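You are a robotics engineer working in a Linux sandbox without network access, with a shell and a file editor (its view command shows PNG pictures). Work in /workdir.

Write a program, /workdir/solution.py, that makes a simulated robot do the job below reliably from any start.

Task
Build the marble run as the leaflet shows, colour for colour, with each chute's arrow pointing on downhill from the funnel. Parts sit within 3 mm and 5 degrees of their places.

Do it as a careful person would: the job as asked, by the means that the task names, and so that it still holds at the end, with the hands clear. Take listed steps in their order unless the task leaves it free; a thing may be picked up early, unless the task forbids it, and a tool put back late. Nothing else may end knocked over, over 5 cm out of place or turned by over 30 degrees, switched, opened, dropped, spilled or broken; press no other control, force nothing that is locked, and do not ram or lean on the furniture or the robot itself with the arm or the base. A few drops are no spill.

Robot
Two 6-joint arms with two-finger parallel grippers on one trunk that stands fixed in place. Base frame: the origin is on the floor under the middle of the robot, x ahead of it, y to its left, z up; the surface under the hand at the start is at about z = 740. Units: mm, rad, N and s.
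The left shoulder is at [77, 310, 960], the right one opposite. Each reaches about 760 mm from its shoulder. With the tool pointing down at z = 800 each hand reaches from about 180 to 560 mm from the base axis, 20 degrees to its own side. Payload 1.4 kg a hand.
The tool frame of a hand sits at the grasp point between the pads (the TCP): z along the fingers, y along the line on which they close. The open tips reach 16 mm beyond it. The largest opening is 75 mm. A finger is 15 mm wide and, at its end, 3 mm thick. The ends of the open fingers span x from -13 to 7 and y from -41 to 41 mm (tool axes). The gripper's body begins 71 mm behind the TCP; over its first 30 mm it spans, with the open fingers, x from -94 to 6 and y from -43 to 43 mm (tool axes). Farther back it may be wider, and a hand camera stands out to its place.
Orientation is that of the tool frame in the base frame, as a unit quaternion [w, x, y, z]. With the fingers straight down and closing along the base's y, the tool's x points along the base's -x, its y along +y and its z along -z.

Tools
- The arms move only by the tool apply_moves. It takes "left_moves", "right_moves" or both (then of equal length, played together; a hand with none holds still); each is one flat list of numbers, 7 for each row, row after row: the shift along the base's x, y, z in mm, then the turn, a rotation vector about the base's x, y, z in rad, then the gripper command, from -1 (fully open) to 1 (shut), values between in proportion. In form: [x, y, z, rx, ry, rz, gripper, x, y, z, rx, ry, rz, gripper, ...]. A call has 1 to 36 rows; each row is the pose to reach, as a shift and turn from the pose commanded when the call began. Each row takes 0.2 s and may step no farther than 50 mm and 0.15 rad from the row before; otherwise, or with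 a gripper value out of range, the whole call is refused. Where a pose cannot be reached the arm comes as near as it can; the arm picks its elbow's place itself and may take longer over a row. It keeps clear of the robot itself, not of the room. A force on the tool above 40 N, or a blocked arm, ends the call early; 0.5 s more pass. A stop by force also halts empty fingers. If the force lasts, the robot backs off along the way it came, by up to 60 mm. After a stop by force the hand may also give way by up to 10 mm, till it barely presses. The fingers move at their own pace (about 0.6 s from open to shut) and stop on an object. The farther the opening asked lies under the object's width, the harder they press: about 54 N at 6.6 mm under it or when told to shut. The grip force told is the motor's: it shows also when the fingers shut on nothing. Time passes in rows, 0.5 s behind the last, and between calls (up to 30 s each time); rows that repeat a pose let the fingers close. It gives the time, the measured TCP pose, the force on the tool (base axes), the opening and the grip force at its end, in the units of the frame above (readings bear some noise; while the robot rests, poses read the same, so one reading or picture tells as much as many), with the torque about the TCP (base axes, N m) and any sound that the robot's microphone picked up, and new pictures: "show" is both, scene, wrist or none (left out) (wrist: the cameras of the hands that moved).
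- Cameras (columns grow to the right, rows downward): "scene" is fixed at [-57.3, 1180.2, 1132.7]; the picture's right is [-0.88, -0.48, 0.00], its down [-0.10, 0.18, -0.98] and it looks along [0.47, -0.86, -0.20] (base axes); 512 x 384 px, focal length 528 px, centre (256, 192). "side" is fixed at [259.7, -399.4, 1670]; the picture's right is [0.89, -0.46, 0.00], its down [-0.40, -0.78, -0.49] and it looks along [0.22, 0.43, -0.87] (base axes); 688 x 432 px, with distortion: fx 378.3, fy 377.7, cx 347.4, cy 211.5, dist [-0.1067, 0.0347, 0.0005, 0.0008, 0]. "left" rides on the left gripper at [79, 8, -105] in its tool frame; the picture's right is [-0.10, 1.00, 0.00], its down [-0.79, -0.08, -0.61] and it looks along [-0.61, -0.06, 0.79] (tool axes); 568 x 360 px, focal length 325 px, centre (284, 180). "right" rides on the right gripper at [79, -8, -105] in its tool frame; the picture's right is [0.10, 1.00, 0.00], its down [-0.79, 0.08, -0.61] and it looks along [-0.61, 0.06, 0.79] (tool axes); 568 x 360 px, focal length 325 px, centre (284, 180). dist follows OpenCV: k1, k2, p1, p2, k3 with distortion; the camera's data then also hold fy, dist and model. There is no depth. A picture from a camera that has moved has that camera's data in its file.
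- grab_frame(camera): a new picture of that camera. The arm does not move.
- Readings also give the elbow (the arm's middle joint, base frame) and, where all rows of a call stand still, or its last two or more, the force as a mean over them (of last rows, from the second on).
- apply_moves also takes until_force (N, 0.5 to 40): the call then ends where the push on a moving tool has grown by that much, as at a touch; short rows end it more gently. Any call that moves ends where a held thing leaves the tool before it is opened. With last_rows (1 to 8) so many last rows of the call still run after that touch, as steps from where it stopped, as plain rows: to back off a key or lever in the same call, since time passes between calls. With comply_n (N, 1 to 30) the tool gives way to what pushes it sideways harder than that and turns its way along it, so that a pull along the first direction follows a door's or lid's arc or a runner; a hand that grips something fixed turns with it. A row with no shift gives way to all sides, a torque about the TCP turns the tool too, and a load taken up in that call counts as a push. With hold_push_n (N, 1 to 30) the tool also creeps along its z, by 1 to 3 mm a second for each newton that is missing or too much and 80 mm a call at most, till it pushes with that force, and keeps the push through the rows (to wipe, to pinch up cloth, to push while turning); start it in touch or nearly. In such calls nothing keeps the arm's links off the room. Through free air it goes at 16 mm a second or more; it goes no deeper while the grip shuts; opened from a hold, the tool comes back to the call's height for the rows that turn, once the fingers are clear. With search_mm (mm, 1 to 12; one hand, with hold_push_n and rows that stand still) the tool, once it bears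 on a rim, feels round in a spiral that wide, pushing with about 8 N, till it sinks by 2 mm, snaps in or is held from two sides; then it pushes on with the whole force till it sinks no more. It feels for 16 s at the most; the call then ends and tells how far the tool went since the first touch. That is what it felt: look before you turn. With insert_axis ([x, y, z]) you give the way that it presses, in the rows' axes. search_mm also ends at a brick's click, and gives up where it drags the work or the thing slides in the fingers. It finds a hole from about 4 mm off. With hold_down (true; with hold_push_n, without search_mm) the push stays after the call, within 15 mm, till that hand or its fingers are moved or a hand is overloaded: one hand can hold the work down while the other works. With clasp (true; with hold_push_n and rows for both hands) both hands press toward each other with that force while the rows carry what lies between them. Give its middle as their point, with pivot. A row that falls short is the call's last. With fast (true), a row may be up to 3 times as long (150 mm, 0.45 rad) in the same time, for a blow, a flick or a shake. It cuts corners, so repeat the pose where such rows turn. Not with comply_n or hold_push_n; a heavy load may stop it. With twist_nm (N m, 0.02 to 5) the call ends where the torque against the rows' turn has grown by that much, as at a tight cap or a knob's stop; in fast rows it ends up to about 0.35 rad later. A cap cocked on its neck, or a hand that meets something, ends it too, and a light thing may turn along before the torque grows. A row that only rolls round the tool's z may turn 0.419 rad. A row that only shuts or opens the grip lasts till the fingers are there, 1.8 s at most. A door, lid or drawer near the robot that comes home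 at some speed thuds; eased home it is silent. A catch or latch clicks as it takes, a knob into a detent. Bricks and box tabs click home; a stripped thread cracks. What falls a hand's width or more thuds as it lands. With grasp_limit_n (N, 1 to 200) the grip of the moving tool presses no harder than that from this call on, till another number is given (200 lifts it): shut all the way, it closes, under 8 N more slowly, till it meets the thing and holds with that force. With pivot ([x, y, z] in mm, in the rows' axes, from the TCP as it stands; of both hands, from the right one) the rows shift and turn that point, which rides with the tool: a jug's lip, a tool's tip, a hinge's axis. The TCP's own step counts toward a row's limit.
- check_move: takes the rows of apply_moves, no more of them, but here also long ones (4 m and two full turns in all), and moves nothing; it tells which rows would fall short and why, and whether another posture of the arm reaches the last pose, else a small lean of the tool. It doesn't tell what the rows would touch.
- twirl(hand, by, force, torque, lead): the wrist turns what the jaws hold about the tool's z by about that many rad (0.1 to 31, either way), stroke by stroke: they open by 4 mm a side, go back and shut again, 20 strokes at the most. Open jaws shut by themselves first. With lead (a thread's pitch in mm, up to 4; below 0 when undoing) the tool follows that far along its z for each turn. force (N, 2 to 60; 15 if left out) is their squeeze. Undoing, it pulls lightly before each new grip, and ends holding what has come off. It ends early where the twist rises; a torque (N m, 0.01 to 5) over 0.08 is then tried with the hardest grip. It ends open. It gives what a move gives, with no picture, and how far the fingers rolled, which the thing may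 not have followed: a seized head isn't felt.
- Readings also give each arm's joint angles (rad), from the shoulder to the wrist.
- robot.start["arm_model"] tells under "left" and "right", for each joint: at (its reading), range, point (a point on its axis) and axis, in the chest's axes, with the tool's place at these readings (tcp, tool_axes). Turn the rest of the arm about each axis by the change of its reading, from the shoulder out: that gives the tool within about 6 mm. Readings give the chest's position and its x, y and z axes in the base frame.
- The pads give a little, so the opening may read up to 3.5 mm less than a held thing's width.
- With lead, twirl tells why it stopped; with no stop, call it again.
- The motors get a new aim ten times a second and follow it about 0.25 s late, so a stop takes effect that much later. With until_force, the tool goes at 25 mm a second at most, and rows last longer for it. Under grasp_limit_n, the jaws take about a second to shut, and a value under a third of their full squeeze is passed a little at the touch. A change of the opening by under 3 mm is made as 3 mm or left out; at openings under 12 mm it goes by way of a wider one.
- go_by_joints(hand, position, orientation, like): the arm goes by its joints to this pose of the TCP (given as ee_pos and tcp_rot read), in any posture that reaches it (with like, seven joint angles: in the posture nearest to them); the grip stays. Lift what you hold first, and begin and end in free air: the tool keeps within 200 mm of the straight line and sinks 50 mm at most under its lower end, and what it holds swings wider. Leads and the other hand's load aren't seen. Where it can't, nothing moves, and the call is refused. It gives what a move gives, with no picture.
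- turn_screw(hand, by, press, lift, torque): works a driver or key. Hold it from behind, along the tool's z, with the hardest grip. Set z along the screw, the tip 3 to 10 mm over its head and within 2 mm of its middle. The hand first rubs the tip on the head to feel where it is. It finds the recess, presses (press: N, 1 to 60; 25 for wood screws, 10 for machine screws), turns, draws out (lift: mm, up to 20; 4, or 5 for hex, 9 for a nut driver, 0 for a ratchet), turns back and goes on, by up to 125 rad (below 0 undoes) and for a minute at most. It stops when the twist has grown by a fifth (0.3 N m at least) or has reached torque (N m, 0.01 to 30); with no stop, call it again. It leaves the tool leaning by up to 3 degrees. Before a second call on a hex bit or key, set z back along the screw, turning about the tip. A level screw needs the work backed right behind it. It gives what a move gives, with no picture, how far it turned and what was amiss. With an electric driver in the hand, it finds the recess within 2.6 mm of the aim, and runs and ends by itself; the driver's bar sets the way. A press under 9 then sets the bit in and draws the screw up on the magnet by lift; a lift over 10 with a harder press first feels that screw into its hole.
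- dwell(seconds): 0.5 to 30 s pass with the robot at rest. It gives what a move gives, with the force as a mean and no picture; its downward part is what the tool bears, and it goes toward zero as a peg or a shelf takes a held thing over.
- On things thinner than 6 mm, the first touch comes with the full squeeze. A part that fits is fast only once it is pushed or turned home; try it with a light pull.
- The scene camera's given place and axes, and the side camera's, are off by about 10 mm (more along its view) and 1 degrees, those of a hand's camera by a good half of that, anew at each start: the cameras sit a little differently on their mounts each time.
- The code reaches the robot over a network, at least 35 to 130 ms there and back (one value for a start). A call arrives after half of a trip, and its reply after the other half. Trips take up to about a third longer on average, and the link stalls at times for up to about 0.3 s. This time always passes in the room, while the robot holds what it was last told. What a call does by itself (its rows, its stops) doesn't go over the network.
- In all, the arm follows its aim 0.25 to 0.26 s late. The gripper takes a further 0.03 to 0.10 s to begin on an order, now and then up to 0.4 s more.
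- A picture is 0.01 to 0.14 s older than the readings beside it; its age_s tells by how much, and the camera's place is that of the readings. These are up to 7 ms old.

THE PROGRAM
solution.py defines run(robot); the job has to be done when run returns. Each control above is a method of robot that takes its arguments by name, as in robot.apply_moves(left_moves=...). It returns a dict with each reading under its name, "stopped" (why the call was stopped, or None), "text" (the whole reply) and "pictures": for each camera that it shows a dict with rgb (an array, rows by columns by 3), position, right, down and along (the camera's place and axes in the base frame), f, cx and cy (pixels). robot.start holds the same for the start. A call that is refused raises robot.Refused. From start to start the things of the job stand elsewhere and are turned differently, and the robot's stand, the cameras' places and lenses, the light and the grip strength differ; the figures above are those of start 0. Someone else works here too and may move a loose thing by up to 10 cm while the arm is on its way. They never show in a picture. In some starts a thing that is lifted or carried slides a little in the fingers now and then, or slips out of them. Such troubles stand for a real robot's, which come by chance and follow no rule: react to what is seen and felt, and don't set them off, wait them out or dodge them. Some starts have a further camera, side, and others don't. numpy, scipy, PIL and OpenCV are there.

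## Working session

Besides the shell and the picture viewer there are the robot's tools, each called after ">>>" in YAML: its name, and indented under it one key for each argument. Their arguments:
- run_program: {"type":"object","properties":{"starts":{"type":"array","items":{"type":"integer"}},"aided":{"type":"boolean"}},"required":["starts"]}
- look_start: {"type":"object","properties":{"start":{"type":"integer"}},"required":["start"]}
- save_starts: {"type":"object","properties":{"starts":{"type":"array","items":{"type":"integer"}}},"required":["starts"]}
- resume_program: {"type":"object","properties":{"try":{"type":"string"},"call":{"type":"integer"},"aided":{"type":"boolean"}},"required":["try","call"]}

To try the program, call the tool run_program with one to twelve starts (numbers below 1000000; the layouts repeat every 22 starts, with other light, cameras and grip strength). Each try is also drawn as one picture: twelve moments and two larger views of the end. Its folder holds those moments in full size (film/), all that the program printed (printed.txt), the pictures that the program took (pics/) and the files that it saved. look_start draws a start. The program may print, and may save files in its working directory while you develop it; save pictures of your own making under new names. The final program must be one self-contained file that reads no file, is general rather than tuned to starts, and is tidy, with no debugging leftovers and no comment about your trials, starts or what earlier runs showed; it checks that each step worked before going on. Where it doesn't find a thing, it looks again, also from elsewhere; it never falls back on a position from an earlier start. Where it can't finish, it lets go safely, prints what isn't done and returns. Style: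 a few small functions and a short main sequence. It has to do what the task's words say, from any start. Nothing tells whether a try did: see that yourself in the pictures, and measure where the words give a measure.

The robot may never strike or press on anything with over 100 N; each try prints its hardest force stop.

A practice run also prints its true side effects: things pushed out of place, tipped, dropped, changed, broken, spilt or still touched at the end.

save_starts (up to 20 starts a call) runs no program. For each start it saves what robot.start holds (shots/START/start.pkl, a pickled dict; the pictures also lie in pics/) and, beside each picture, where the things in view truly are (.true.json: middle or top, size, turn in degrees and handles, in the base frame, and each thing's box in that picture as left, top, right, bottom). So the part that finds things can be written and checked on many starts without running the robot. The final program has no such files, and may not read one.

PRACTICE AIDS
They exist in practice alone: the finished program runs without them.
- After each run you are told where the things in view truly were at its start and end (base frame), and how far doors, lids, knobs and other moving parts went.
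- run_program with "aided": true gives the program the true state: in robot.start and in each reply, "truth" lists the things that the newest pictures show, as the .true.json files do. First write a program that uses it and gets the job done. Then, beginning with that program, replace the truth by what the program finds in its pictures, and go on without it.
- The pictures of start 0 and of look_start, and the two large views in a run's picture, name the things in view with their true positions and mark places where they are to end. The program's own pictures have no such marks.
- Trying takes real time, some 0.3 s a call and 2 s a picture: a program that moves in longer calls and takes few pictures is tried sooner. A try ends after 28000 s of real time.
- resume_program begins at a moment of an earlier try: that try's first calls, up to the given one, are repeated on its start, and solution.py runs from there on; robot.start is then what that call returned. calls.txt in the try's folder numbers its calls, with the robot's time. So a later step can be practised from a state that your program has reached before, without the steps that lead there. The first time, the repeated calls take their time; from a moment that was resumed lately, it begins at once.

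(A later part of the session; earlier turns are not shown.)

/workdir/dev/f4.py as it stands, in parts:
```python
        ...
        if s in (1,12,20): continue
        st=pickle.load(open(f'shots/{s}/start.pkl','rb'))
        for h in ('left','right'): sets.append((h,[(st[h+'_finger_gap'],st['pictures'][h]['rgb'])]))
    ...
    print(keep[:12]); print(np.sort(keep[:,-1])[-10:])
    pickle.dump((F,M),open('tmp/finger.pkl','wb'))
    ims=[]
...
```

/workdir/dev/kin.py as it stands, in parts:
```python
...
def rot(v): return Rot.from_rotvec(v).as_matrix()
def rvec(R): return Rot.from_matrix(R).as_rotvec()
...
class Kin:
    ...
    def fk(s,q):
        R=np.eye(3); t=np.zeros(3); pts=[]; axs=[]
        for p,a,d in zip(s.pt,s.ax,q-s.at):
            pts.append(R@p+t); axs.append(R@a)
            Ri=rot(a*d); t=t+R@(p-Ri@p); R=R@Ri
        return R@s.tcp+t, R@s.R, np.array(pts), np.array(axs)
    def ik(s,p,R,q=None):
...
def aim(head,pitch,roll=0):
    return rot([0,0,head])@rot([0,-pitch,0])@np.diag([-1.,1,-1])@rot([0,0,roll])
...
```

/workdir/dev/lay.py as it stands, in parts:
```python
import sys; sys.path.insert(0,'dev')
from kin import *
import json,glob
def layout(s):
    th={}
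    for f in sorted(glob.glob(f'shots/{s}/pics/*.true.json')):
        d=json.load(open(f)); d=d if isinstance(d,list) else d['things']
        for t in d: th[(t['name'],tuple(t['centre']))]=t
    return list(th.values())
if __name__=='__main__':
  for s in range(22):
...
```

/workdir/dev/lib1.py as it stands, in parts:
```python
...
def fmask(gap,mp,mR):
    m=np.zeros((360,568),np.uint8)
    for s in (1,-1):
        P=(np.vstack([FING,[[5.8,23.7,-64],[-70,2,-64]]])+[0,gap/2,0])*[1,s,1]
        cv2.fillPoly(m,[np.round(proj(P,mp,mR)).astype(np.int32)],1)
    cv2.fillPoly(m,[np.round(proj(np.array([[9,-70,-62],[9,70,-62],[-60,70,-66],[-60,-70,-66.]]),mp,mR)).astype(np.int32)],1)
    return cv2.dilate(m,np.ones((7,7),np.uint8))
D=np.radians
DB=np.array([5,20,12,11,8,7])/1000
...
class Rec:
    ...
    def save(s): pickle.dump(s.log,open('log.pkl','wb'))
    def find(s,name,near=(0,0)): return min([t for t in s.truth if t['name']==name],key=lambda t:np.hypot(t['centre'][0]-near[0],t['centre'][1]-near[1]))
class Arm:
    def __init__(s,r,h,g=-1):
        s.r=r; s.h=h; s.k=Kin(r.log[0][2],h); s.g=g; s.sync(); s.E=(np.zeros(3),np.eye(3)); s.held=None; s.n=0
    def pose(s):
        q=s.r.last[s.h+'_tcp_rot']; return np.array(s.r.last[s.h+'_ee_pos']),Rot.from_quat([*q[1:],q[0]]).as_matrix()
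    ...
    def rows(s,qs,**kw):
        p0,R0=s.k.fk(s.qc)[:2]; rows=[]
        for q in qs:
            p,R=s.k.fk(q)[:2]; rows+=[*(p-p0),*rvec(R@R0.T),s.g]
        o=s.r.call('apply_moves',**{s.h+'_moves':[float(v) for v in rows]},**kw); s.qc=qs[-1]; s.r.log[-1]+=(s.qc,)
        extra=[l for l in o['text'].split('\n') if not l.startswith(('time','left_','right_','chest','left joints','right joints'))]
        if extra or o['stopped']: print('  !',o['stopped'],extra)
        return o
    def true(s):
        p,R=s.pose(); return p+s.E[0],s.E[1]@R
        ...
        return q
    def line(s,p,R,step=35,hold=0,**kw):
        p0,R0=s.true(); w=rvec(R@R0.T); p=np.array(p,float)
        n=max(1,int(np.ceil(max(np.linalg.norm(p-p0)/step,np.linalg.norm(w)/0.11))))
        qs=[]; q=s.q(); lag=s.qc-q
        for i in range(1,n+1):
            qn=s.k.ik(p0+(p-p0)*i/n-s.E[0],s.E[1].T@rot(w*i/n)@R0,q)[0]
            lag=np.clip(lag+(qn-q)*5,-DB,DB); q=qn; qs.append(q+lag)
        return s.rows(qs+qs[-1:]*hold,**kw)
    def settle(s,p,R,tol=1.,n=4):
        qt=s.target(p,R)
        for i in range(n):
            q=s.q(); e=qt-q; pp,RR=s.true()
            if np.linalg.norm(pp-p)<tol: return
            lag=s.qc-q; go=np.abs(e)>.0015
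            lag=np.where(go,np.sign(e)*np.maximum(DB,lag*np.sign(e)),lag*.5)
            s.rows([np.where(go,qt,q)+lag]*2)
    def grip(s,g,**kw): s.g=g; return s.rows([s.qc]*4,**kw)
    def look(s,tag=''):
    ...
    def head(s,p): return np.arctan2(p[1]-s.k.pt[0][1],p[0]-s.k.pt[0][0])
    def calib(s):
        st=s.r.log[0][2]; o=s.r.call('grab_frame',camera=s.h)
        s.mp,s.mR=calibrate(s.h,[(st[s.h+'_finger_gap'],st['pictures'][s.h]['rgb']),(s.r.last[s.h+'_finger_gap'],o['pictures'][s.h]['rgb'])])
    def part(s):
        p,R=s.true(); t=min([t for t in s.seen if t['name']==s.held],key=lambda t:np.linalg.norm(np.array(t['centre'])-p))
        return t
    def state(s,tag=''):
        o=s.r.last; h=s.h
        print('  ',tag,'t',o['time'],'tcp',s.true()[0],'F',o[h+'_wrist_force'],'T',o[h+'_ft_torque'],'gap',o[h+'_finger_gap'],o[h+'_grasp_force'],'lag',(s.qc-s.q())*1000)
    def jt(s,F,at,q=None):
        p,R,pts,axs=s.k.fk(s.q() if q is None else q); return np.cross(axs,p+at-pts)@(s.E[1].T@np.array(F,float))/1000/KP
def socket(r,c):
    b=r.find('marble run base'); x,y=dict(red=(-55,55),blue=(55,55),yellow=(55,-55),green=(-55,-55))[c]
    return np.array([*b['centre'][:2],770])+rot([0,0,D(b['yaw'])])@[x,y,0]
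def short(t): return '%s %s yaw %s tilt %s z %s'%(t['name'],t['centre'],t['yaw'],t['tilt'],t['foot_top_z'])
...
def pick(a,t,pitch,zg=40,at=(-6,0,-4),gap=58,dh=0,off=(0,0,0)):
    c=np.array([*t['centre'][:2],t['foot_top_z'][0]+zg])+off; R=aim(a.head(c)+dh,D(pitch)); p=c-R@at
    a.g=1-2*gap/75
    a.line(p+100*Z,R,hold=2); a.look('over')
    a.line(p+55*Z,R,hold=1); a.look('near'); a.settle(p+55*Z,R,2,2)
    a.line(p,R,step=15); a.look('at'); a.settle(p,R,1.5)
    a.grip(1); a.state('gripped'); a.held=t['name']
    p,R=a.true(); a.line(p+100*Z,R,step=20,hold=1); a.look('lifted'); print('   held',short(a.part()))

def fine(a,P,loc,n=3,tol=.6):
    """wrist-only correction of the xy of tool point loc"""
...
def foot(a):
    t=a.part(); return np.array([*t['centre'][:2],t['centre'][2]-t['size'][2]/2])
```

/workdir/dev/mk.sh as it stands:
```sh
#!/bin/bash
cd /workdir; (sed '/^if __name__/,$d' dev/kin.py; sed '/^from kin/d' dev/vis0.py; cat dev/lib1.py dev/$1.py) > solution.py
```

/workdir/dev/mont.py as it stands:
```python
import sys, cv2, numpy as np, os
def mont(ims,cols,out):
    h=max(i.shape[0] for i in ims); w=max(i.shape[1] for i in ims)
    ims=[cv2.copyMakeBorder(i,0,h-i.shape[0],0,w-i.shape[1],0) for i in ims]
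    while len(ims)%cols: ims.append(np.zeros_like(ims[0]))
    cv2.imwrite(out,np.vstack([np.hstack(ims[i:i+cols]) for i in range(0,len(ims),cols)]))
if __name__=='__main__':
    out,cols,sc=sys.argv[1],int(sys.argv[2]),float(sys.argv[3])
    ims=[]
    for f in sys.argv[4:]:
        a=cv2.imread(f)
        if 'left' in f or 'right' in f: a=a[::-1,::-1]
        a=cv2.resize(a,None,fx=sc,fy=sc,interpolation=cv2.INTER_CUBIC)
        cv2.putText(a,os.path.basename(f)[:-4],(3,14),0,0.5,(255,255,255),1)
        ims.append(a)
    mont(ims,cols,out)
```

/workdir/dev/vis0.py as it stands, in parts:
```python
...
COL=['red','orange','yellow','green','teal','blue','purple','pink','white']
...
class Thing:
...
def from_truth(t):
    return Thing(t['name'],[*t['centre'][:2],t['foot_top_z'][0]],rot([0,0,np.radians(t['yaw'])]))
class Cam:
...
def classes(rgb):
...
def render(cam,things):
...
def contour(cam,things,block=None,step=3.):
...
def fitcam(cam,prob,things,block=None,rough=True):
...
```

View /workdir/tmp/m.png

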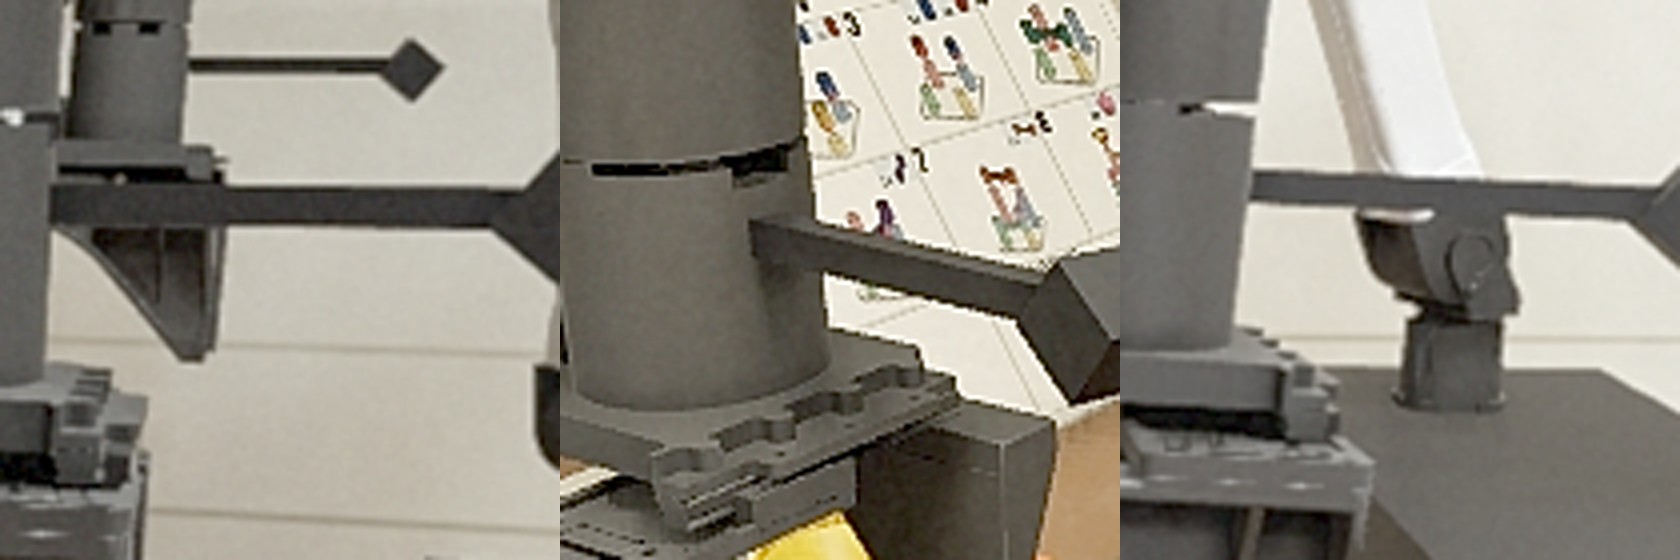

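```bash
cd /workdir && python3 - <<'E'
s=open('dev/lib1.py').read()
a=s.index("    def line(s,p,R"); b=s.index("    def grip(s")
s=s[:a]+'''    def follow(s,path,hold=0,**kw):
        q0=s.q(); lag=s.qc-q0; prev=q0; qs=[]; way=s.way.copy(); total=np.abs(np.array(path)-q0).max(0); still=total<THR
        for q in path:
            d=q-prev; prev=q; sg=np.where((np.abs(d)>1e-3)&~still,np.sign(d),way)
            lag=np.where(sg!=way,sg*np.where(sg>0,s.lag[0],s.lag[1]),lag); way=sg
            lag=np.where(still,lag,way*np.maximum(lag*way,.7*np.where(way>0,s.lag[0],s.lag[1])))
            qs.append(np.where(still,s.qc,q+lag))
        full=[]; prev=s.qc
        for q in qs:
            p0,R0=s.k.fk(prev)[:2]; p1,R1=s.k.fk(q)[:2]; n=int(max(np.linalg.norm(p1-p0)/47,np.linalg.norm(rvec(R1@R0.T))/.14))+1
            full+=[prev+(q-prev)*(i+1)/n for i in range(n)]; prev=q
        o=s.rows(full+full[-1:]*hold,**kw); q=s.q(); moved=(q-q0); lag=s.qc-q; s.way=way
        for j in range(6):
            if total[j]>.01 and 0<lag[j]*way[j]<2*DB[j]: s.lag[int(way[j]<0),j]+=.3*(abs(lag[j])-s.lag[int(way[j]<0),j])
        s.r.log[-1]+=((q0,path[-1],q,way.copy()),)
        return o
    def line(s,p,R,step=35,hold=0,**kw):
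        p0,R0=s.true(); w=rvec(R@R0.T); p=np.array(p,float)
        n=max(1,int(np.ceil(max(np.linalg.norm(p-p0)/step,np.linalg.norm(w)/0.11))))
        qs=[]; q=s.q()
        for i in range(1,n+1):
            q=s.k.ik(p0+(p-p0)*i/n-s.E[0],s.E[1].T@rot(w*i/n)@R0,q)[0]; qs.append(q)
        o=s.follow(qs,hold,**kw)
        if np.linalg.norm(p-p0)<60: print('    line',p-p0,'err',s.true()[0]-p,np.degrees(rvec(s.true()[1]@R.T)))
        return o
'''+s[b:]
s=s.replace("s.held=None; s.n=0","s.held=None; s.n=0; s.way=np.zeros(6); s.lag=np.array([DB,DB])*.85").replace("KP=np","THR=np.array([2,4,4,3,3,3])/1000\nKP=np")
s=s.replace("a.look('near'); a.settle(p+55*Z,R,2,2)\n    a.line(p,R,step=15); a.look('at'); a.settle(p,R,1.5)","a.look('near')\n    a.line(p+20*Z,R,step=12); a.look(); a.line(p+7*Z,R,step=5); a.line(p,R,step=4); a.look('at')")
open('dev/lib1.py','w').write(s)
E
cat > dev/e7.py <<'E'
def putback(a):
    p,R=a.true(); h=a.part()['foot_top_z'][0]-740
    a.line(p-(h-10)*Z,R,step=15); a.line(p-(h-1)*Z,R,step=4); a.look('down'); print('   down',short(a.part()))
    a.grip(a.open); p,R=a.true(); a.line(p+60*Z,R,step=15); a.look(); print('   left',short(a.part())); a.held=None
def shake(a):
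    p,R=a.true(); a.line(p+[-60,30,0],R); a.line(p,R); a.look(); print('   shaken',short(a.part()),a.r.last[a.h+'_finger_gap'])
def run(robot):
    r=Rec(robot)
    try:
        a=Arm(r,'left'); a.line([420,280,1000],aim(0,D(20)),hold=2); a.calib(); a.look('survey')
        t=r.find('orange chute'); ax=rot([0,0,D(t['yaw'])])[:,0]
        for off,zg in ((-55,47),(55,42)):
            t=r.find('orange chute'); ax=rot([0,0,D(t['yaw'])])[:,0]
            a.open=-.4; R=aim(0,D(35)); tip=R@[4.7,0,15.4]
            pick(a,t,35,zg=zg,at=(4.7,0,15.4)-R.T@[5,0,0],gap=52,off=ax*off,dh=D(0)); shake(a); putback(a)
        t=r.find('green column'); pick(a,t,30); s=socket(r,'green')
        p0,R0=a.true(); loc=R0.T@(foot(a)-p0); Rn=rot([0,0,a.head(s)-a.head(p0)])@R0
        a.line(s+30*Z-Rn@loc,Rn,hold=1); a.look(); p0,R0=a.true(); loc=R0.T@(foot(a)-p0)
        a.line(s+12*Z-Rn@loc,Rn,step=6); a.look(); a.line(s+4*Z-Rn@loc,Rn,step=4); fine(a,s,loc); a.line(s-9*Z-Rn@loc,Rn,step=3); a.look(); print(short(a.part()))
        q0=a.qc.copy(); dq=a.jt([0,0,-25],a.pose()[1]@loc); a.rows([q0+dq*f for f in (.2,.4,.6,.8,1,1,1,1,1,.8,.6,.4,.2,0)]); a.state('pushed')
        p,R=a.true(); a.line(p+20*Z,R,step=4); a.look(); print('pull',short(a.part()),short(r.find('marble run base')))
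        a.line(p,R,step=4); a.grip(-.5); a.line(p+100*Z,R); a.held=None
        t=r.find('yellow funnel'); a.open=.3; hd=a.head(t['centre']); R=aim(0,D(50))
        pick(a,t,50,zg=51,at=(4.7,0,15.4)-R.T@[-2,0,0],gap=26,off=38*np.array([-np.sin(hd),np.cos(hd),0]),dh=-38/650); shake(a); putback(a)
        a.line([380,400,1000],aim(0,D(20)))
        a=Arm(r,'right'); a.line([420,-280,1000],aim(0,D(20)),hold=2); a.calib(); a.look('survey')
        t=r.find('pink turret',(740,-200)); a.open=-.7; R=aim(0,D(50))
        pick(a,t,50,zg=20,at=(4.7,0,15.4)-R.T@[0,0,0],gap=64,dh=D(12)); shake(a); putback(a)
    finally:
        r.save()
E
dev/mk.sh e7
```

```text
(no output)
```

>>> run_program:
  starts: [0]
  aided: true

```text
start 0: the program crashed; ended at 81 s after 86 calls; force stops 1, the hardest at 40 N; side effects: mr funnel is still touched; picture: runs/010_start0/film.png
truly, at the start (base frame, mm): marble run base middle [574.0, 42.0, 755.0], turned -95.0 degrees; red column middle [483.0, 208.0, 769.0], turned -56.0 degrees; red column middle [692.0, -102.0, 769.0], turned -77.0 degrees; red column middle [470.0, 402.0, 769.0], turned -125.0 degrees; blue column middle [470.0, -121.0, 769.0], turned -103.0 degrees; blue column middle [417.0, 285.0, 769.0], turned -98.0 degrees; yellow column middle [468.0, -290.0, 769.0], turned -98.0 degrees; green column middle [554.0, 213.0, 769.0], turned -90.0 degrees; orange chute middle [615.0, 252.0, 769.0], turned -82.0 degrees; purple chute middle [548.0, -204.0, 769.0], turned 96.0 degrees; teal chute middle [619.0, -158.0, 769.0], turned -82.0 degrees; yellow funnel middle [713.0, 284.0, 768.0], turned -110.0 degrees; pink turret middle [478.0, -214.0, 768.0], turned -77.0 degrees; pink turret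 middle [493.0, 284.0, 768.0], turned -65.0 degrees; pink turret middle [740.0, -203.0, 768.0], turned -61.0 degrees
truly, at the end (base frame, mm): marble run base middle [569.0, 45.0, 755.0], turned -94.0 degrees; red column middle [483.0, 208.0, 769.0], turned -56.0 degrees; red column middle [692.0, -102.0, 769.0], turned -77.0 degrees; red column middle [470.0, 402.0, 769.0], turned -125.0 degrees; blue column middle [470.0, -121.0, 769.0], turned -103.0 degrees; blue column middle [417.0, 285.0, 769.0], turned -98.0 degrees; yellow column middle [468.0, -290.0, 769.0], turned -98.0 degrees; green column middle [518.0, 104.0, 789.0], turned -104.0 degrees; orange chute middle [604.0, 252.0, 769.0], turned -82.0 degrees; purple chute middle [548.0, -204.0, 769.0], turned 96.0 degrees; teal chute middle [619.0, -158.0, 769.0], turned -82.0 degrees; yellow funnel middle [711.0, 284.0, 867.0], turned -112.0 degrees; pink turret middle [478.0, -214.0, 768.0], turned -77.0 degrees; pink turret middle [493.0, 284.0, 768.0], turned -65.0 degrees; pink turret middle [740.0, -203.0, 768.0], turned -61.0 degrees; leaflet middle [923.0, 37.0, 873.0], turned -88.0 degrees
-0.1 -0.4] E [-2.2  1.  -1.5] [ 1.3 -0.4 -1.8] 44 mad 0.11
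  ! None ['stops so far: 1, the hardest at 40 N']
    line [  2.1  -2.4 -44.1] err [-3.9  2.3 -6.6] [0.1 1.9 0.5]
  look near tcp [698.2 324.5 853.4] moved by [-1.  -0.1  0.5] E [-3.3  0.9 -1. ] [ 1.9 -1.  -2.5] 117 mad 0.37
  ! None ['stops so far: 1, the hardest at 40 N']
    line [  4.9  -2.3 -28.9] err [-3.6  2.   1.3] [0.3 0.3 0.1]
  ! None ['stops so far: 1, the hardest at 40 N']
    line [  7.5  -2.8 -15.8] err [-4.4  0.8 -5.5] [0.1 1.1 0.5]
  ! None ['stops so far: 1, the hardest at 40 N']
    line [ 4.4 -0.8 -1.5] err [-1.1 -0.9 -3.1] [-0.2  0.3 -0.2]
  look at tcp [704.  321.2 802.9] moved by [ 1.9 -0.2  1.5] E [-5.2  1.6  2. ] [ 3.5  1.2 -1.2] 44 mad 0.13
  ! None ['stops so far: 1, the hardest at 40 N']
   gripped t 78.6 tcp [708.4 320.8 806.9] F [-5.1, -0.2, 1.3] T [-0.05, 0.1, 0.04] gap 4.6 53.9 lag [  6.6  21.8   8.5 -35.9  -8.6  -7.1]
  ! None ['stops so far: 1, the hardest at 40 N']
Traceback (most recent call last):
  File "solution.py", line 357, in run
    pick(a,t,50,zg=51,at=(4.7,0,15.4)-R.T@[-2,0,0],gap=26,off=38*np.array([-np.sin(hd),np.cos(hd),0]),dh=-38/650); shake(a); putback(a)
    ~~~~^^^^^^^^^^^^^^^^^^^^^^^^^^^^^^^^^^^^^^^^^^^^^^^^^^^^^^^^^^^^^^^^^^^^^^^^^^^^^^^^^^^^^^^^^^^^^^^^^^^^^^^^^
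  File "solution.py", line 320, in pick
    p,R=a.true(); a.line(p+100*Z,R,step=20,hold=1); a.look('lifted'); print('   held',short(a.part()))
                                                    ~~~~~~^^^^^^^^^^
  File "solution.py", line 292, in look
    C,res,sd=fitcam(cam,classes(cam.rgb),things,block,s.n==0)
             ~~~~~~^^^^^^^^^^^^^^^^^^^^^^^^^^^^^^^^^^^^^^^^^^
  File "solution.py", line 143, in fitcam
    d,q,con=edges(cam,prob,C,reach); ok=q>.4; C,d=C[ok],d[ok]
            ~~~~~^^^^^^^^^^^^^^^^^^
  File "solution.py", line 120, in edges
    rgb=sample(255*(cam.rgb.astype(np.float32)/255)**GAMMA[0],p+d[:,None]*n,n,tt)
  File "solution.py", line 109, in sample
    return cv2.remap(img,m,None,cv2.INTER_LINEAR,borderMode=cv2.BORDER_REPLICATE)
           ~~~~~~~~~^^^^^^^^^^^^^^^^^^^^^^^^^^^^^^^^^^^^^^^^^^^^^^^^^^^^^^^^^^^^^
cv2.error: OpenCV(4.12.0) /io/opencv/modules/imgproc/src/imgwarp.cpp:1703: error: (-215:Assertion failed) !_map1.empty() in function 'remap'
```

```bash
cd /workdir && grep -v "look " runs/010_start0/printed.txt | cut -c1-170
```

```text
left mount [ 8.3 -0.5 -6.6] [-0.2  0.2 -0.9] score 0.84
    line [ -2.2   2.5 -47.5] err [-0.  -0.7  3.2] [-0.2 -0.3  0.1]
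    line [ -0.8   0.6 -38.5] err [ 1.3 -0.1  0.2] [-0.  -0.1 -0.2]
    line [ -2.8  -0.3 -12.4] err [-0.4 -1.  -0.6] [-0.3  0.  -0.4]
    line [ 0.4  1.  -6.4] err [-0.   0.8  0.3] [ 0.5 -0.1  0.1]
   gripped t 13.2 tcp [607.5 308.9 801.6] F [-1.5, 0.0, 3.0] T [-0.04, 0.11, -0.08] gap 34.2 53.9 lag [  1.1  13.6   7.5 -10.7   4.7   3.8]
   held orange chute [613.0, 255.0, 864.0] yaw -82.0 tilt 1 z [835.0, 894.0]
   shaken orange chute [611.0, 256.0, 863.0] yaw -82.0 tilt 2 z [833.0, 894.0] 34.2
    line [ 3.2  0.3 -5. ] err [-1.5  0.2 -1.3] [0.1 0.5 0.3]
   down orange chute [608.0, 256.0, 770.0] yaw -82.0 tilt 2 z [740.0, 801.0]
   left orange chute [609.0, 255.0, 769.0] yaw -82.0 tilt 0 z [740.0, 798.0]
    line [ -0.2  -1.  -47.5] err [-0.4 -1.6  1.5] [-0.1 -0.  -0.3]
    line [  0.5   1.1 -36.4] err [-0.9 -1.  -0.6] [-0.1 -0.2 -0.3]
    line [  0.    1.1 -12.4] err [-2.7  0.1 -3.7] [0.3 0.6 0.1]
    line [ 2.7 -0.1 -3.3] err [-1.8 -0.5 -1.8] [ 0.1  0.3 -0. ]
   gripped t 31.9 tcp [615.1 199.6 795.6] F [0.5, 1.4, 2.4] T [0.11, 0.19, -0.04] gap 34.9 54.3 lag [  1.8  15.7   2.4 -10.2  -8.7   4.7]
   held orange chute [608.0, 254.0, 863.0] yaw -82.0 tilt 1 z [834.0, 893.0]
   shaken orange chute [606.0, 252.0, 862.0] yaw -82.0 tilt 1 z [833.0, 891.0] 34.9
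    line [ 2.4 -0.8 -4.8] err [-1.4  1.1 -1.3] [0.3 0.4 0.1]
   down orange chute [604.0, 253.0, 769.0] yaw -82.0 tilt 1 z [740.0, 799.0]
   left orange chute [604.0, 252.0, 769.0] yaw -82.0 tilt 0 z [740.0, 798.0]
    line [  0.3   2.6 -47.4] err [ 0.  -0.1  1.6] [ 0.1 -0.4  0.1]
    line [  0.1  -0.4 -36.9] err [-1.8  0.3 -3. ] [ 0.2  0.4 -0. ]
    line [  1.1  -0.6 -10.2] err [-0.   1.5 -0.6] [-0.   0.1 -0.1]
    line [ 0.  -1.5 -6.4] err [ 0.1 -1.  -1. ] [-0.1  0.1 -0.1]
   gripped t 50.6 tcp [551.  214.3 772.5] F [1.2, -0.3, 2.0] T [0.01, 0.14, -0.09] gap 34.7 53.9 lag [ 1.5 13.   7.4 -9.8  8.4  4.5]
   held green column [554.0, 214.0, 869.0] yaw -90.0 tilt 0 z [839.0, 898.0]
    line [  1.3  -0.4 -15. ] err [ 1.2 -1.8  3.2] [-0.4 -0.5 -0.2]
    line [ -1.1   2.  -11. ] err [-1.9 -1.2 -2.1] [ 0.2  0.5 -0.4]
    fine [2.2 1.1] -> [ 1.2 -1.5] d [-6.   9.6] [-2.5  2.2  3.2 -5.7  7.7 -0.4]
    fine [ 1.2 -1.5] -> [ 0.7 -0.2] d [-6.4 -4.8] [-0.2  1.4 -0.8 -3.6 -5.8 -0.7]
    fine [ 0.7 -0.2] -> [1.  0.2] d [-2.7  0.3] [ 1.1 -0.2  0.9 -0.7  0.5  0.9]
    line [ 0.8  0.3 -9.1] err [ 0.1 -0.4  7.5] [ 0.2  0.1 -0.2]
green column [524.0, 101.0, 797.0] yaw -104.0 tilt 0 z [768.0, 827.0]
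  ! stopped in row 4 (left hand): the force on the tool passed its limit at 40 N (the readings are from after the stop); the commanded pose is now the measured one ['stop
   pushed t 62.5 tcp [517.6 104.1 792.6] F [0.0, 0.1, 0.4] T [-0.05, -0.07, 0.04] gap 34.7 54.0 lag [  2.4  11.    9.3 -30.5  -6.9  -4. ]
  ! None ['stops so far: 1, the hardest at 40 N']
    line [ 0.  0. 20.] err [-3.1  0.7  3.2] [ 0.5  1.2 -0. ]
pull green column [518.0, 104.0, 811.0] yaw -104.0 tilt 1 z [782.0, 841.0] marble run base [570.0, 45.0, 755.0] yaw -94.0 tilt 0 z [740.0, 770.0]
  ! None ['stops so far: 1, the hardest at 40 N']
    line [  3.1  -1.1 -22.4] err [-3.7  2.1  0.7] [ 0.4  1.2 -0.1]
  ! None ['stops so far: 1, the hardest at 40 N']
  ! None ['stops so far: 1, the hardest at 40 N']
  ! None ['stops so far: 1, the hardest at 40 N']
  ! None ['stops so far: 1, the hardest at 40 N']
    line [  2.1  -2.4 -44.1] err [-3.9  2.3 -6.6] [0.1 1.9 0.5]
  ! None ['stops so far: 1, the hardest at 40 N']
    line [  4.9  -2.3 -28.9] err [-3.6  2.   1.3] [0.3 0.3 0.1]
  ! None ['stops so far: 1, the hardest at 40 N']
    line [  7.5  -2.8 -15.8] err [-4.4  0.8 -5.5] [0.1 1.1 0.5]
  ! None ['stops so far: 1, the hardest at 40 N']
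    line [ 4.4 -0.8 -1.5] err [-1.1 -0.9 -3.1] [-0.2  0.3 -0.2]
  ! None ['stops so far: 1, the hardest at 40 N']
   gripped t 78.6 tcp [708.4 320.8 806.9] F [-5.1, -0.2, 1.3] T [-0.05, 0.1, 0.04] gap 4.6 53.9 lag [  6.6  21.8   8.5 -35.9  -8.6  -7.1]
  ! None ['stops so far: 1, the hardest at 40 N']
Traceback (most recent call last):
  File "solution.py", line 357, in run
    pick(a,t,50,zg=51,at=(4.7,0,15.4)-R.T@[-2,0,0],gap=26,off=38*np.array([-np.sin(hd),np.cos(hd),0]),dh=-38/650); shake(a); putback(a)
    ~~~~^^^^^^^^^^^^^^^^^^^^^^^^^^^^^^^^^^^^^^^^^^^^^^^^^^^^^^^^^^^^^^^^^^^^^^^^^^^^^^^^^^^^^^^^^^^^^^^^^^^^^^^^^
  File "solution.py", line 320, in pick
    p,R=a.true(); a.line(p+100*Z,R,step=20,hold=1); a.look('lifted'); print('   held',short(a.part()))
                                                    ~~~~~~^^^^^^^^^^
  File "solution.py", line 292, in look
    C,res,sd=fitcam(cam,classes(cam.rgb),things,block,s.n==0)
             ~~~~~~^^^^^^^^^^^^^^^^^^^^^^^^^^^^^^^^^^^^^^^^^^
  File "solution.py", line 143, in fitcam
    d,q,con=edges(cam,prob,C,reach); ok=q>.4; C,d=C[ok],d[ok]
            ~~~~~^^^^^^^^^^^^^^^^^^
  File "solution.py", line 120, in edges
    rgb=sample(255*(cam.rgb.astype(np.float32)/255)**GAMMA[0],p+d[:,None]*n,n,tt)
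  File "solution.py", line 109, in sample
    return cv2.remap(img,m,None,cv2.INTER_LINEAR,borderMode=cv2.BORDER_REPLICATE)
           ~~~~~~~~~^^^^^^^^^^^^^^^^^^^^^^^^^^^^^^^^^^^^^^^^^^^^^^^^^^^^^^^^^^^^^
cv2.error: OpenCV(4.12.0) /io/opencv/modules/imgproc/src/imgwarp.cpp:1703: error: (-215:Assertion failed) !_map1.empty() in function 'remap'
```

```bash
cd /workdir && sed -n 52,70p runs/010_start0/calls.txt; cat > solution.py <<'E'
def show(o,tag):
    for t in o['truth']:
        if t['name'] in ('green column','marble run base'): print(tag,t)
def run(robot):
    print(robot.start.keys())
    show(robot.grab_frame(camera='left'),'before')
    o=robot.apply_moves(left_moves=[0,0,0,0,0,0,-.2]*4,show='wrist'); show(o,'open'); print(o['text'])
    robot.dwell(seconds=2)
    show(robot.grab_frame(camera='left'),'later')
E
python3 - <<'E'
import pickle
L=pickle.load(open('/workdir/runs/010_start0/log.pkl','rb'))
for i,e in enumerate(L):
    if e[2].get('stopped'): print(i,e[0],e[2]['text'])
E
```

```text
52 46.4 s grab_frame
53 47.7 s apply_moves
54 48.7 s apply_moves
55 48.7 s grab_frame
56 50.6 s apply_moves
57 52.4 s apply_moves
58 52.4 s grab_frame
59 54.1 s apply_moves
60 54.2 s grab_frame
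61 55.5 s apply_moves
62 55.6 s grab_frame
63 56.9 s apply_moves
64 57.8 s apply_moves
65 58.8 s apply_moves
66 59.7 s apply_moves
67 61.1 s apply_moves
68 61.1 s grab_frame
69 62.5 s apply_moves
70 64.0 s apply_moves
69 apply_moves time: 62.5
left_ee_pos: [519.6, 103.4, 792.9]
left_tcp_rot: [0.239, 0.172, 0.953, -0.067]
left_wrist_force: [0.0, 0.1, 0.4]
left_ft_torque: [-0.05, -0.07, 0.04]
left_finger_gap: 34.7
left_grasp_force: 54.0
left_joint angles: [0.391, 0.77, 0.0, 1.559, 0.312, 1.541, 0.042]
left_elbow: [248.1, 222.0, 1150.1]
right_ee_pos: [348.1, -186.2, 955.6]
right_tcp_rot: [0.003, -0.001, 1.0, 0.006]
right_wrist_force: [-0.3, -0.8, 0.5]
right_ft_torque: [0.0, 0.03, 0.03]
right_finger_gap: 75.0
right_grasp_force: 0.0
right_joint angles: [0.325, 0.297, 0.0, 1.578, 1.257, 1.56, 0.323]
right_elbow: [151.8, -268.9, 1211.8]
left joints allow a turn about the tool's z of: [2.094, -2.094]
chest position: [-0.0, -0.2, 959.9]
chest axes: [[1.0, 0.0, 0.0], [0.0, 1.0, 0.0], [0.0, 0.0, 1.0]]
stops so far: 1, the hardest at 40 N
stopped in row 4 (left hand): the force on the tool passed its limit at 40 N (the readings are from after the stop); the commanded pose is now the measured one
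```

>>> resume_program:
  try: "runs/010_start0"
  call: 68
  aided: true

```text
start 0: the program ran to its end; ended at 65 s after 4 calls; force stops 0; side effects: none; picture: runs/011_start0/film.png
truly, at the start (base frame, mm): marble run base middle [574.0, 42.0, 755.0], turned -95.0 degrees; red column middle [483.0, 208.0, 769.0], turned -56.0 degrees; red column middle [692.0, -102.0, 769.0], turned -77.0 degrees; red column middle [470.0, 402.0, 769.0], turned -125.0 degrees; blue column middle [470.0, -121.0, 769.0], turned -103.0 degrees; blue column middle [417.0, 285.0, 769.0], turned -98.0 degrees; yellow column middle [468.0, -290.0, 769.0], turned -98.0 degrees; green column middle [554.0, 213.0, 769.0], turned -90.0 degrees; orange chute middle [615.0, 252.0, 769.0], turned -82.0 degrees; purple chute middle [548.0, -204.0, 769.0], turned 96.0 degrees; teal chute middle [619.0, -158.0, 769.0], turned -82.0 degrees; yellow funnel middle [713.0, 284.0, 768.0], turned -110.0 degrees; pink turret middle [478.0, -214.0, 768.0], turned -77.0 degrees; pink turret middle [493.0, 284.0, 768.0], turned -65.0 degrees; pink turret middle [740.0, -203.0, 768.0], turned -61.0 degrees
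truly, at the end (base frame, mm): marble run base middle [574.0, 42.0, 755.0], turned -95.0 degrees; red column middle [483.0, 208.0, 769.0], turned -56.0 degrees; red column middle [692.0, -102.0, 769.0], turned -77.0 degrees; red column middle [470.0, 402.0, 769.0], turned -125.0 degrees; blue column middle [470.0, -121.0, 769.0], turned -103.0 degrees; blue column middle [417.0, 285.0, 769.0], turned -98.0 degrees; yellow column middle [468.0, -290.0, 769.0], turned -98.0 degrees; green column middle [525.0, 102.0, 789.0], turned -103.0 degrees; orange chute middle [604.0, 252.0, 769.0], turned -82.0 degrees; purple chute middle [548.0, -204.0, 769.0], turned 96.0 degrees; teal chute middle [619.0, -158.0, 769.0], turned -82.0 degrees; yellow funnel middle [713.0, 284.0, 768.0], turned -110.0 degrees; pink turret middle [478.0, -214.0, 768.0], turned -77.0 degrees; pink turret middle [493.0, 284.0, 768.0], turned -65.0 degrees; pink turret middle [740.0, -203.0, 768.0], turned -61.0 degrees; leaflet middle [923.0, 37.0, 873.0], turned -88.0 degrees
dict_keys(['stopped', 'text', 'time', 'left_ee_pos', 'left_tcp_rot', 'left_wrist_force', 'left_ft_torque', 'left_finger_gap', 'left_grasp_force', 'left_joint angles', 'left_elbow', 'right_ee_pos', 'right_tcp_rot', 'right_wrist_force', 'right_ft_torque', 'right_finger_gap', 'right_grasp_force', 'right_joint angles', 'right_elbow', 'chest position', 'chest axes', 'taken', 'truth', 'pictures', 'arm_model'])
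before {'name': 'marble run base', 'centre': [574.0, 42.0, 755.0], 'size': [190.0, 190.0, 30.0], 'yaw': -95.0, 'tilt': 0, 'foot_top_z': [740.0, 770.0]}
before {'name': 'green column', 'centre': [524.0, 101.0, 797.0], 'size': [35.0, 35.0, 58.0], 'yaw': -104.0, 'tilt': 0, 'foot_top_z': [768.0, 827.0]}
open {'name': 'marble run base', 'centre': [574.0, 42.0, 755.0], 'size': [190.0, 190.0, 30.0], 'yaw': -95.0, 'tilt': 0, 'foot_top_z': [740.0, 770.0]}
open {'name': 'green column', 'centre': [525.0, 102.0, 789.0], 'size': [35.0, 35.0, 58.0], 'yaw': -103.0, 'tilt': 0, 'foot_top_z': [760.0, 818.0]}
time: 62.8
left_ee_pos: [522.9, 101.1, 797.6]
left_tcp_rot: [0.245, 0.173, 0.951, -0.071]
left_wrist_force: [-0.2, -0.5, 3.5]
left_mean force: [-1.1, 0.19, 3.2]
left_ft_torque: [0.07, 0.13, 0.03]
left_finger_gap: 44.6
left_grasp_force: 0.0
left_joint angles: [0.391, 0.764, 0.0, 1.552, 0.309, 1.538, 0.042]
left_elbow: [248.0, 223.1, 1150.1]
right_ee_pos: [348.1, -186.2, 955.6]
right_tcp_rot: [0.003, -0.001, 1.0, 0.006]
right_wrist_force: [0.5, -0.2, 0.7]
right_mean force: [-0.08, 0.09, -0.06]
right_ft_torque: [-0.01, 0.03, 0.01]
right_finger_gap: 75.0
right_grasp_force: 0.0
right_joint angles: [0.325, 0.297, 0.0, 1.578, 1.257, 1.56, 0.323]
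right_elbow: [151.8, -268.9, 1211.8]
left joints allow a turn about the tool's z of: [2.094, -2.094]
chest position: [-0.0, -0.2, 959.9]
chest axes: [[1.0, 0.0, 0.0], [0.0, 1.0, 0.0], [0.0, 0.0, 1.0]]
later {'name': 'marble run base', 'centre': [574.0, 42.0, 755.0], 'size': [190.0, 190.0, 30.0], 'yaw': -95.0, 'tilt': 0, 'foot_top_z': [740.0, 770.0]}
later {'name': 'green column', 'centre': [525.0, 102.0, 789.0], 'size': [35.0, 35.0, 58.0], 'yaw': -103.0, 'tilt': 0, 'foot_top_z': [760.0, 818.0]}
```

```bash
cd /workdir/runs/010_start0; ls v_*; python3 - <<'E'
import sys; sys.path.insert(0,'/workdir/dev')
import cv2,glob,pickle
from mont import mont
L=pickle.load(open('log.pkl','rb'))
print([t for t in L[-1][2]['truth'] if 'funnel' in t['name']])
f=sorted(glob.glob('v_*.png'))
mont([cv2.imread(f[i]) for i in (4,5,12,13,-1)]+[L[-1][2]['pictures']['left']['rgb'][::-1,::-1,::-1]],3,'/workdir/tmp/m.png')
E
```

```text
v_l_01.png
v_l_02.png
v_l_03.png
v_l_04.png
v_l_05.png
v_l_06.png
v_l_07.png
v_l_08.png
v_l_09.png
v_l_10.png
v_l_11.png
v_l_12.png
v_l_13.png
v_l_14.png
v_l_15.png
v_l_16.png
v_l_17.png
v_l_18.png
v_l_19.png
v_l_20.png
v_l_21.png
v_l_22.png
v_l_23.png
v_l_24.png
v_l_25.png
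v_l_26.png
v_l_27.png
v_l_28.png
v_l_29.png
v_l_30.png
[{'name': 'yellow funnel', 'centre': [711.0, 284.0, 867.0], 'size': [78.0, 78.0, 57.0], 'yaw': -112.0, 'tilt': 4, 'foot_top_z': [834.0, 899.0]}]
```

View /workdir/tmp/m.png

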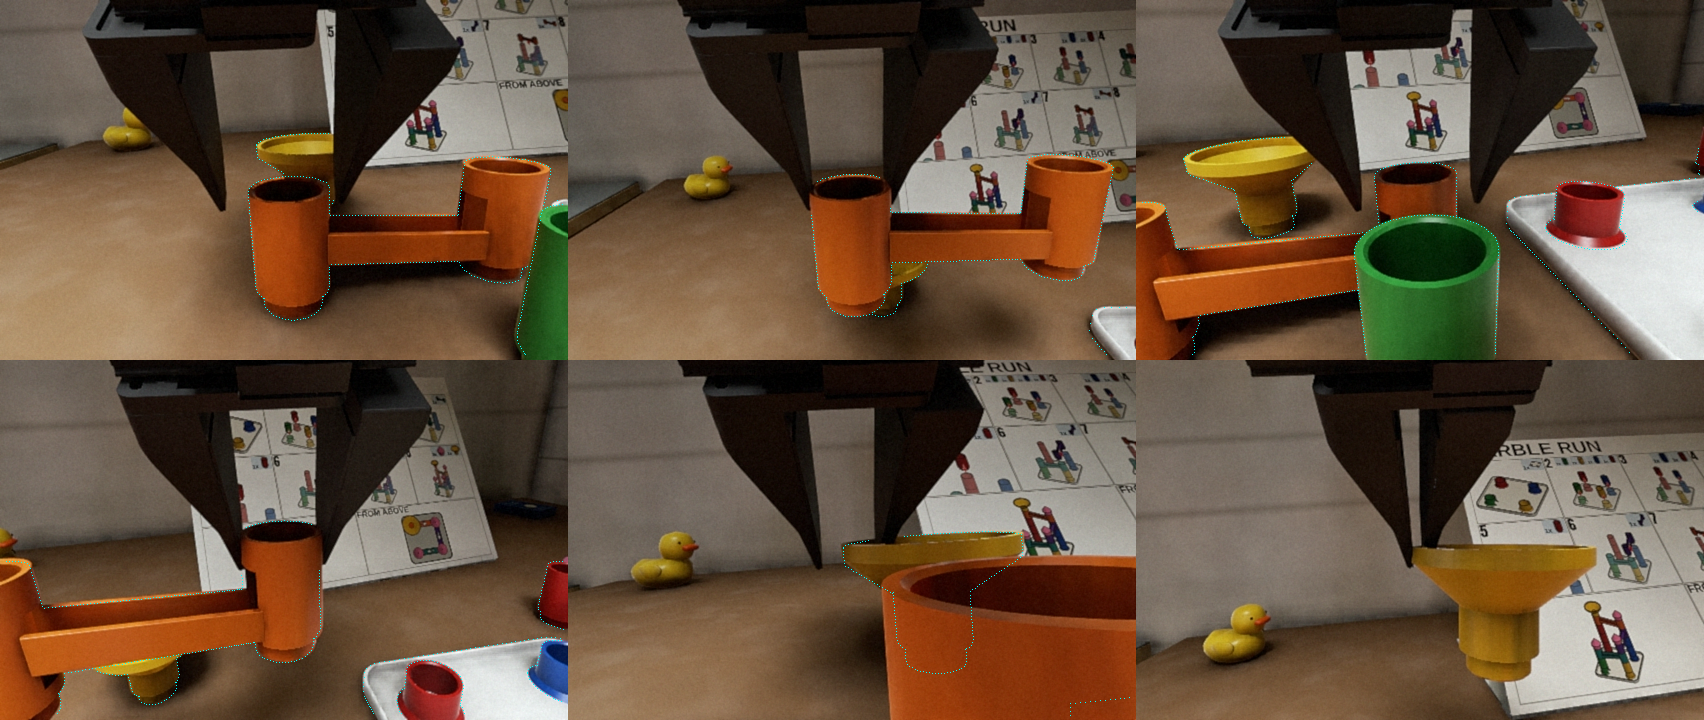

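```bash
cd /workdir && cat > dev/c1.py <<'E'
import sys; sys.path.insert(0,'dev')
exec(open('dev/kin.py').read().split('if __name__')[0]); exec(open('dev/vis0.py').read().replace('from kin import *','')); exec(open('dev/lib1.py').read())
from lay import layout
import glob
F,M=pickle.load(open('tmp/finger.pkl','rb'))
keys=[(s,h) for s in (1,12,20) for h in ('left','right')]+[(s,h) for s in range(40) if s not in (1,12,20) for h in ('left','right')]
mount={k:(m[0]+[0,0,1.2],m[1]) for k,m in zip(keys,M)}
pickle.dump(mount,open('tmp/mount.pkl','wb'))
out=[]
def add(s,h,o,things):
    cam=Cam(o['pictures'][h]); block=fmask(o[h+'_finger_gap'],*mount[s,h]); prob=classes(cam.rgb)
    try: C,r,sd=fitcam(cam,prob,things,block)
    except Exception: return
    n=len(contour(cam,things,block))
    if n<150 or len(C)<.6*n or np.median(abs(r))>.7: return
    out.append(dict(s=s,h=h,cam=cam,things=things,block=block,o={k:v for k,v in o.items() if k!='pictures'}))
for s in range(40):
    st=pickle.load(open(f'shots/{s}/start.pkl','rb')); things=[from_truth(t) for t in layout(s) if t['name'].split()[-1] in ('column','turret','funnel','chute','base')]
    for h in ('left','right'): add(s,h,st,things)
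print(len(out))
for run in sorted(glob.glob('runs/00[56]_*')):
    s=int(run.split('start')[1]); L=pickle.load(open(run+'/log.pkl','rb')); lay=[t for t in layout(s) if t['name'].split()[-1] in ('column','turret','funnel','chute')]
    base=[t for t in layout(s) if 'base' in t['name']][0]
    for e in L[1:]:
        o=e[2]
        for t in o.get('truth',[]):
            if 'base' in t['name']: base=t
        if len(e[1].get('right_moves',e[1].get('left_moves',[])))==35: continue
        for h in o.get('pictures',{}): add(s,h,o,[from_truth(t) for t in lay+[base]])
    print(run,len(out))
for d in out: d['cam']=d['cam'].__dict__; d['things']=[(t.name,t.p,t.R) for t in d['things']]
pickle.dump(out,open('tmp/labelled.pkl','wb'))
E
OPENBLAS_NUM_THREADS=1 python3 dev/c1.py
cat > dev/c2.py <<'E'
import sys; sys.path.insert(0,'dev')
from vis0 import *
from mont import mont
data=pickle.load(open('tmp/labelled.pkl','rb')); rng=np.random.default_rng(0); rows=[]
for n,d in enumerate(data):
    cam=Cam.__new__(Cam); cam.__dict__=d['cam']; things=[Thing(*t) for t in d['things']]
    items,lab=render(cam,things); col=np.array([COL.index(it[2]) for it in items]+[9])[lab].astype(np.uint8)
    v,u=np.mgrid[:360,:568]; ray=np.dstack([(u-cam.c[0])/cam.f,(v-cam.c[1])/cam.f,np.ones_like(u)])@cam.R.T
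    X=cam.p+ray*((740-cam.p[2])/np.minimum(ray[...,2:],-1e-3)); tab=(X[...,0]>370)&(X[...,0]<790)&(abs(X[...,1])<480)
    col[(col==9)&~tab]=10; col[d['block']>0]=11
    img=cv2.GaussianBlur(cam.rgb.astype(np.float32),(0,0),.7); med=np.median(img[col==9],0) if (col==9).sum()>500 else np.full(3,np.nan)
    for c in range(12):
        m=cv2.erode((col==c).astype(np.uint8),np.ones((5,5) if c!=11 else (13,13),np.uint8))>0
        if c==9: near=cv2.dilate((col<9).astype(np.uint8),np.ones((21,21),np.uint8))>0; m&=near|(rng.random(m.shape)<.1)
        px=img[m]
        if len(px): px=px[rng.permutation(len(px))[:400 if c!=9 else 1200]]; rows.append(np.c_[px,np.full(len(px),c),np.full(len(px),d['s']),np.full(len(px),n),np.tile(med,(len(px),1))])
D=np.vstack(rows).astype(np.float32); np.save('tmp/px.npy',D); print(D.shape)
hsv=cv2.cvtColor(D[None,:,:3]/255,cv2.COLOR_RGB2HSV)[0]
cols=[(0,0,255),(0,128,255),(0,255,255),(0,200,0),(200,200,0),(255,0,0),(200,0,160),(200,150,255),(255,255,255),(60,90,120),(90,90,90),(0,60,0)]
ims=[]
for lo,hi in ((0,.15),(.15,.3),(.3,.55),(.55,.85),(.85,1.01)):
    im=np.zeros((330,1440,3),np.uint8); i=rng.permutation(len(D))[:900000]; i=i[(hsv[i,2]>=lo)&(hsv[i,2]<hi)&(D[i,3]!=10)]
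    im[(329-hsv[i,1]*325).astype(int),(((hsv[i,0]+60)%360)*4).astype(int)%1440]=np.array(cols)[D[i,3].astype(int)]
    for hh in range(-60,300,20): cv2.putText(im,str(hh),((hh+60)*4,325),0,.35,(255,255,255))
    ims.append(im)
mont(ims,1,'tmp/m.png')
E
OPENBLAS_NUM_THREADS=1 python3 dev/c2.py
```

```text
72
runs/005_start0 90
runs/005_start1 108
runs/005_start14 122
runs/005_start17 142
runs/005_start26 158
runs/005_start3 173
runs/006_start1 199
runs/006_start12 223
runs/006_start20 248
(1179156, 9)
```

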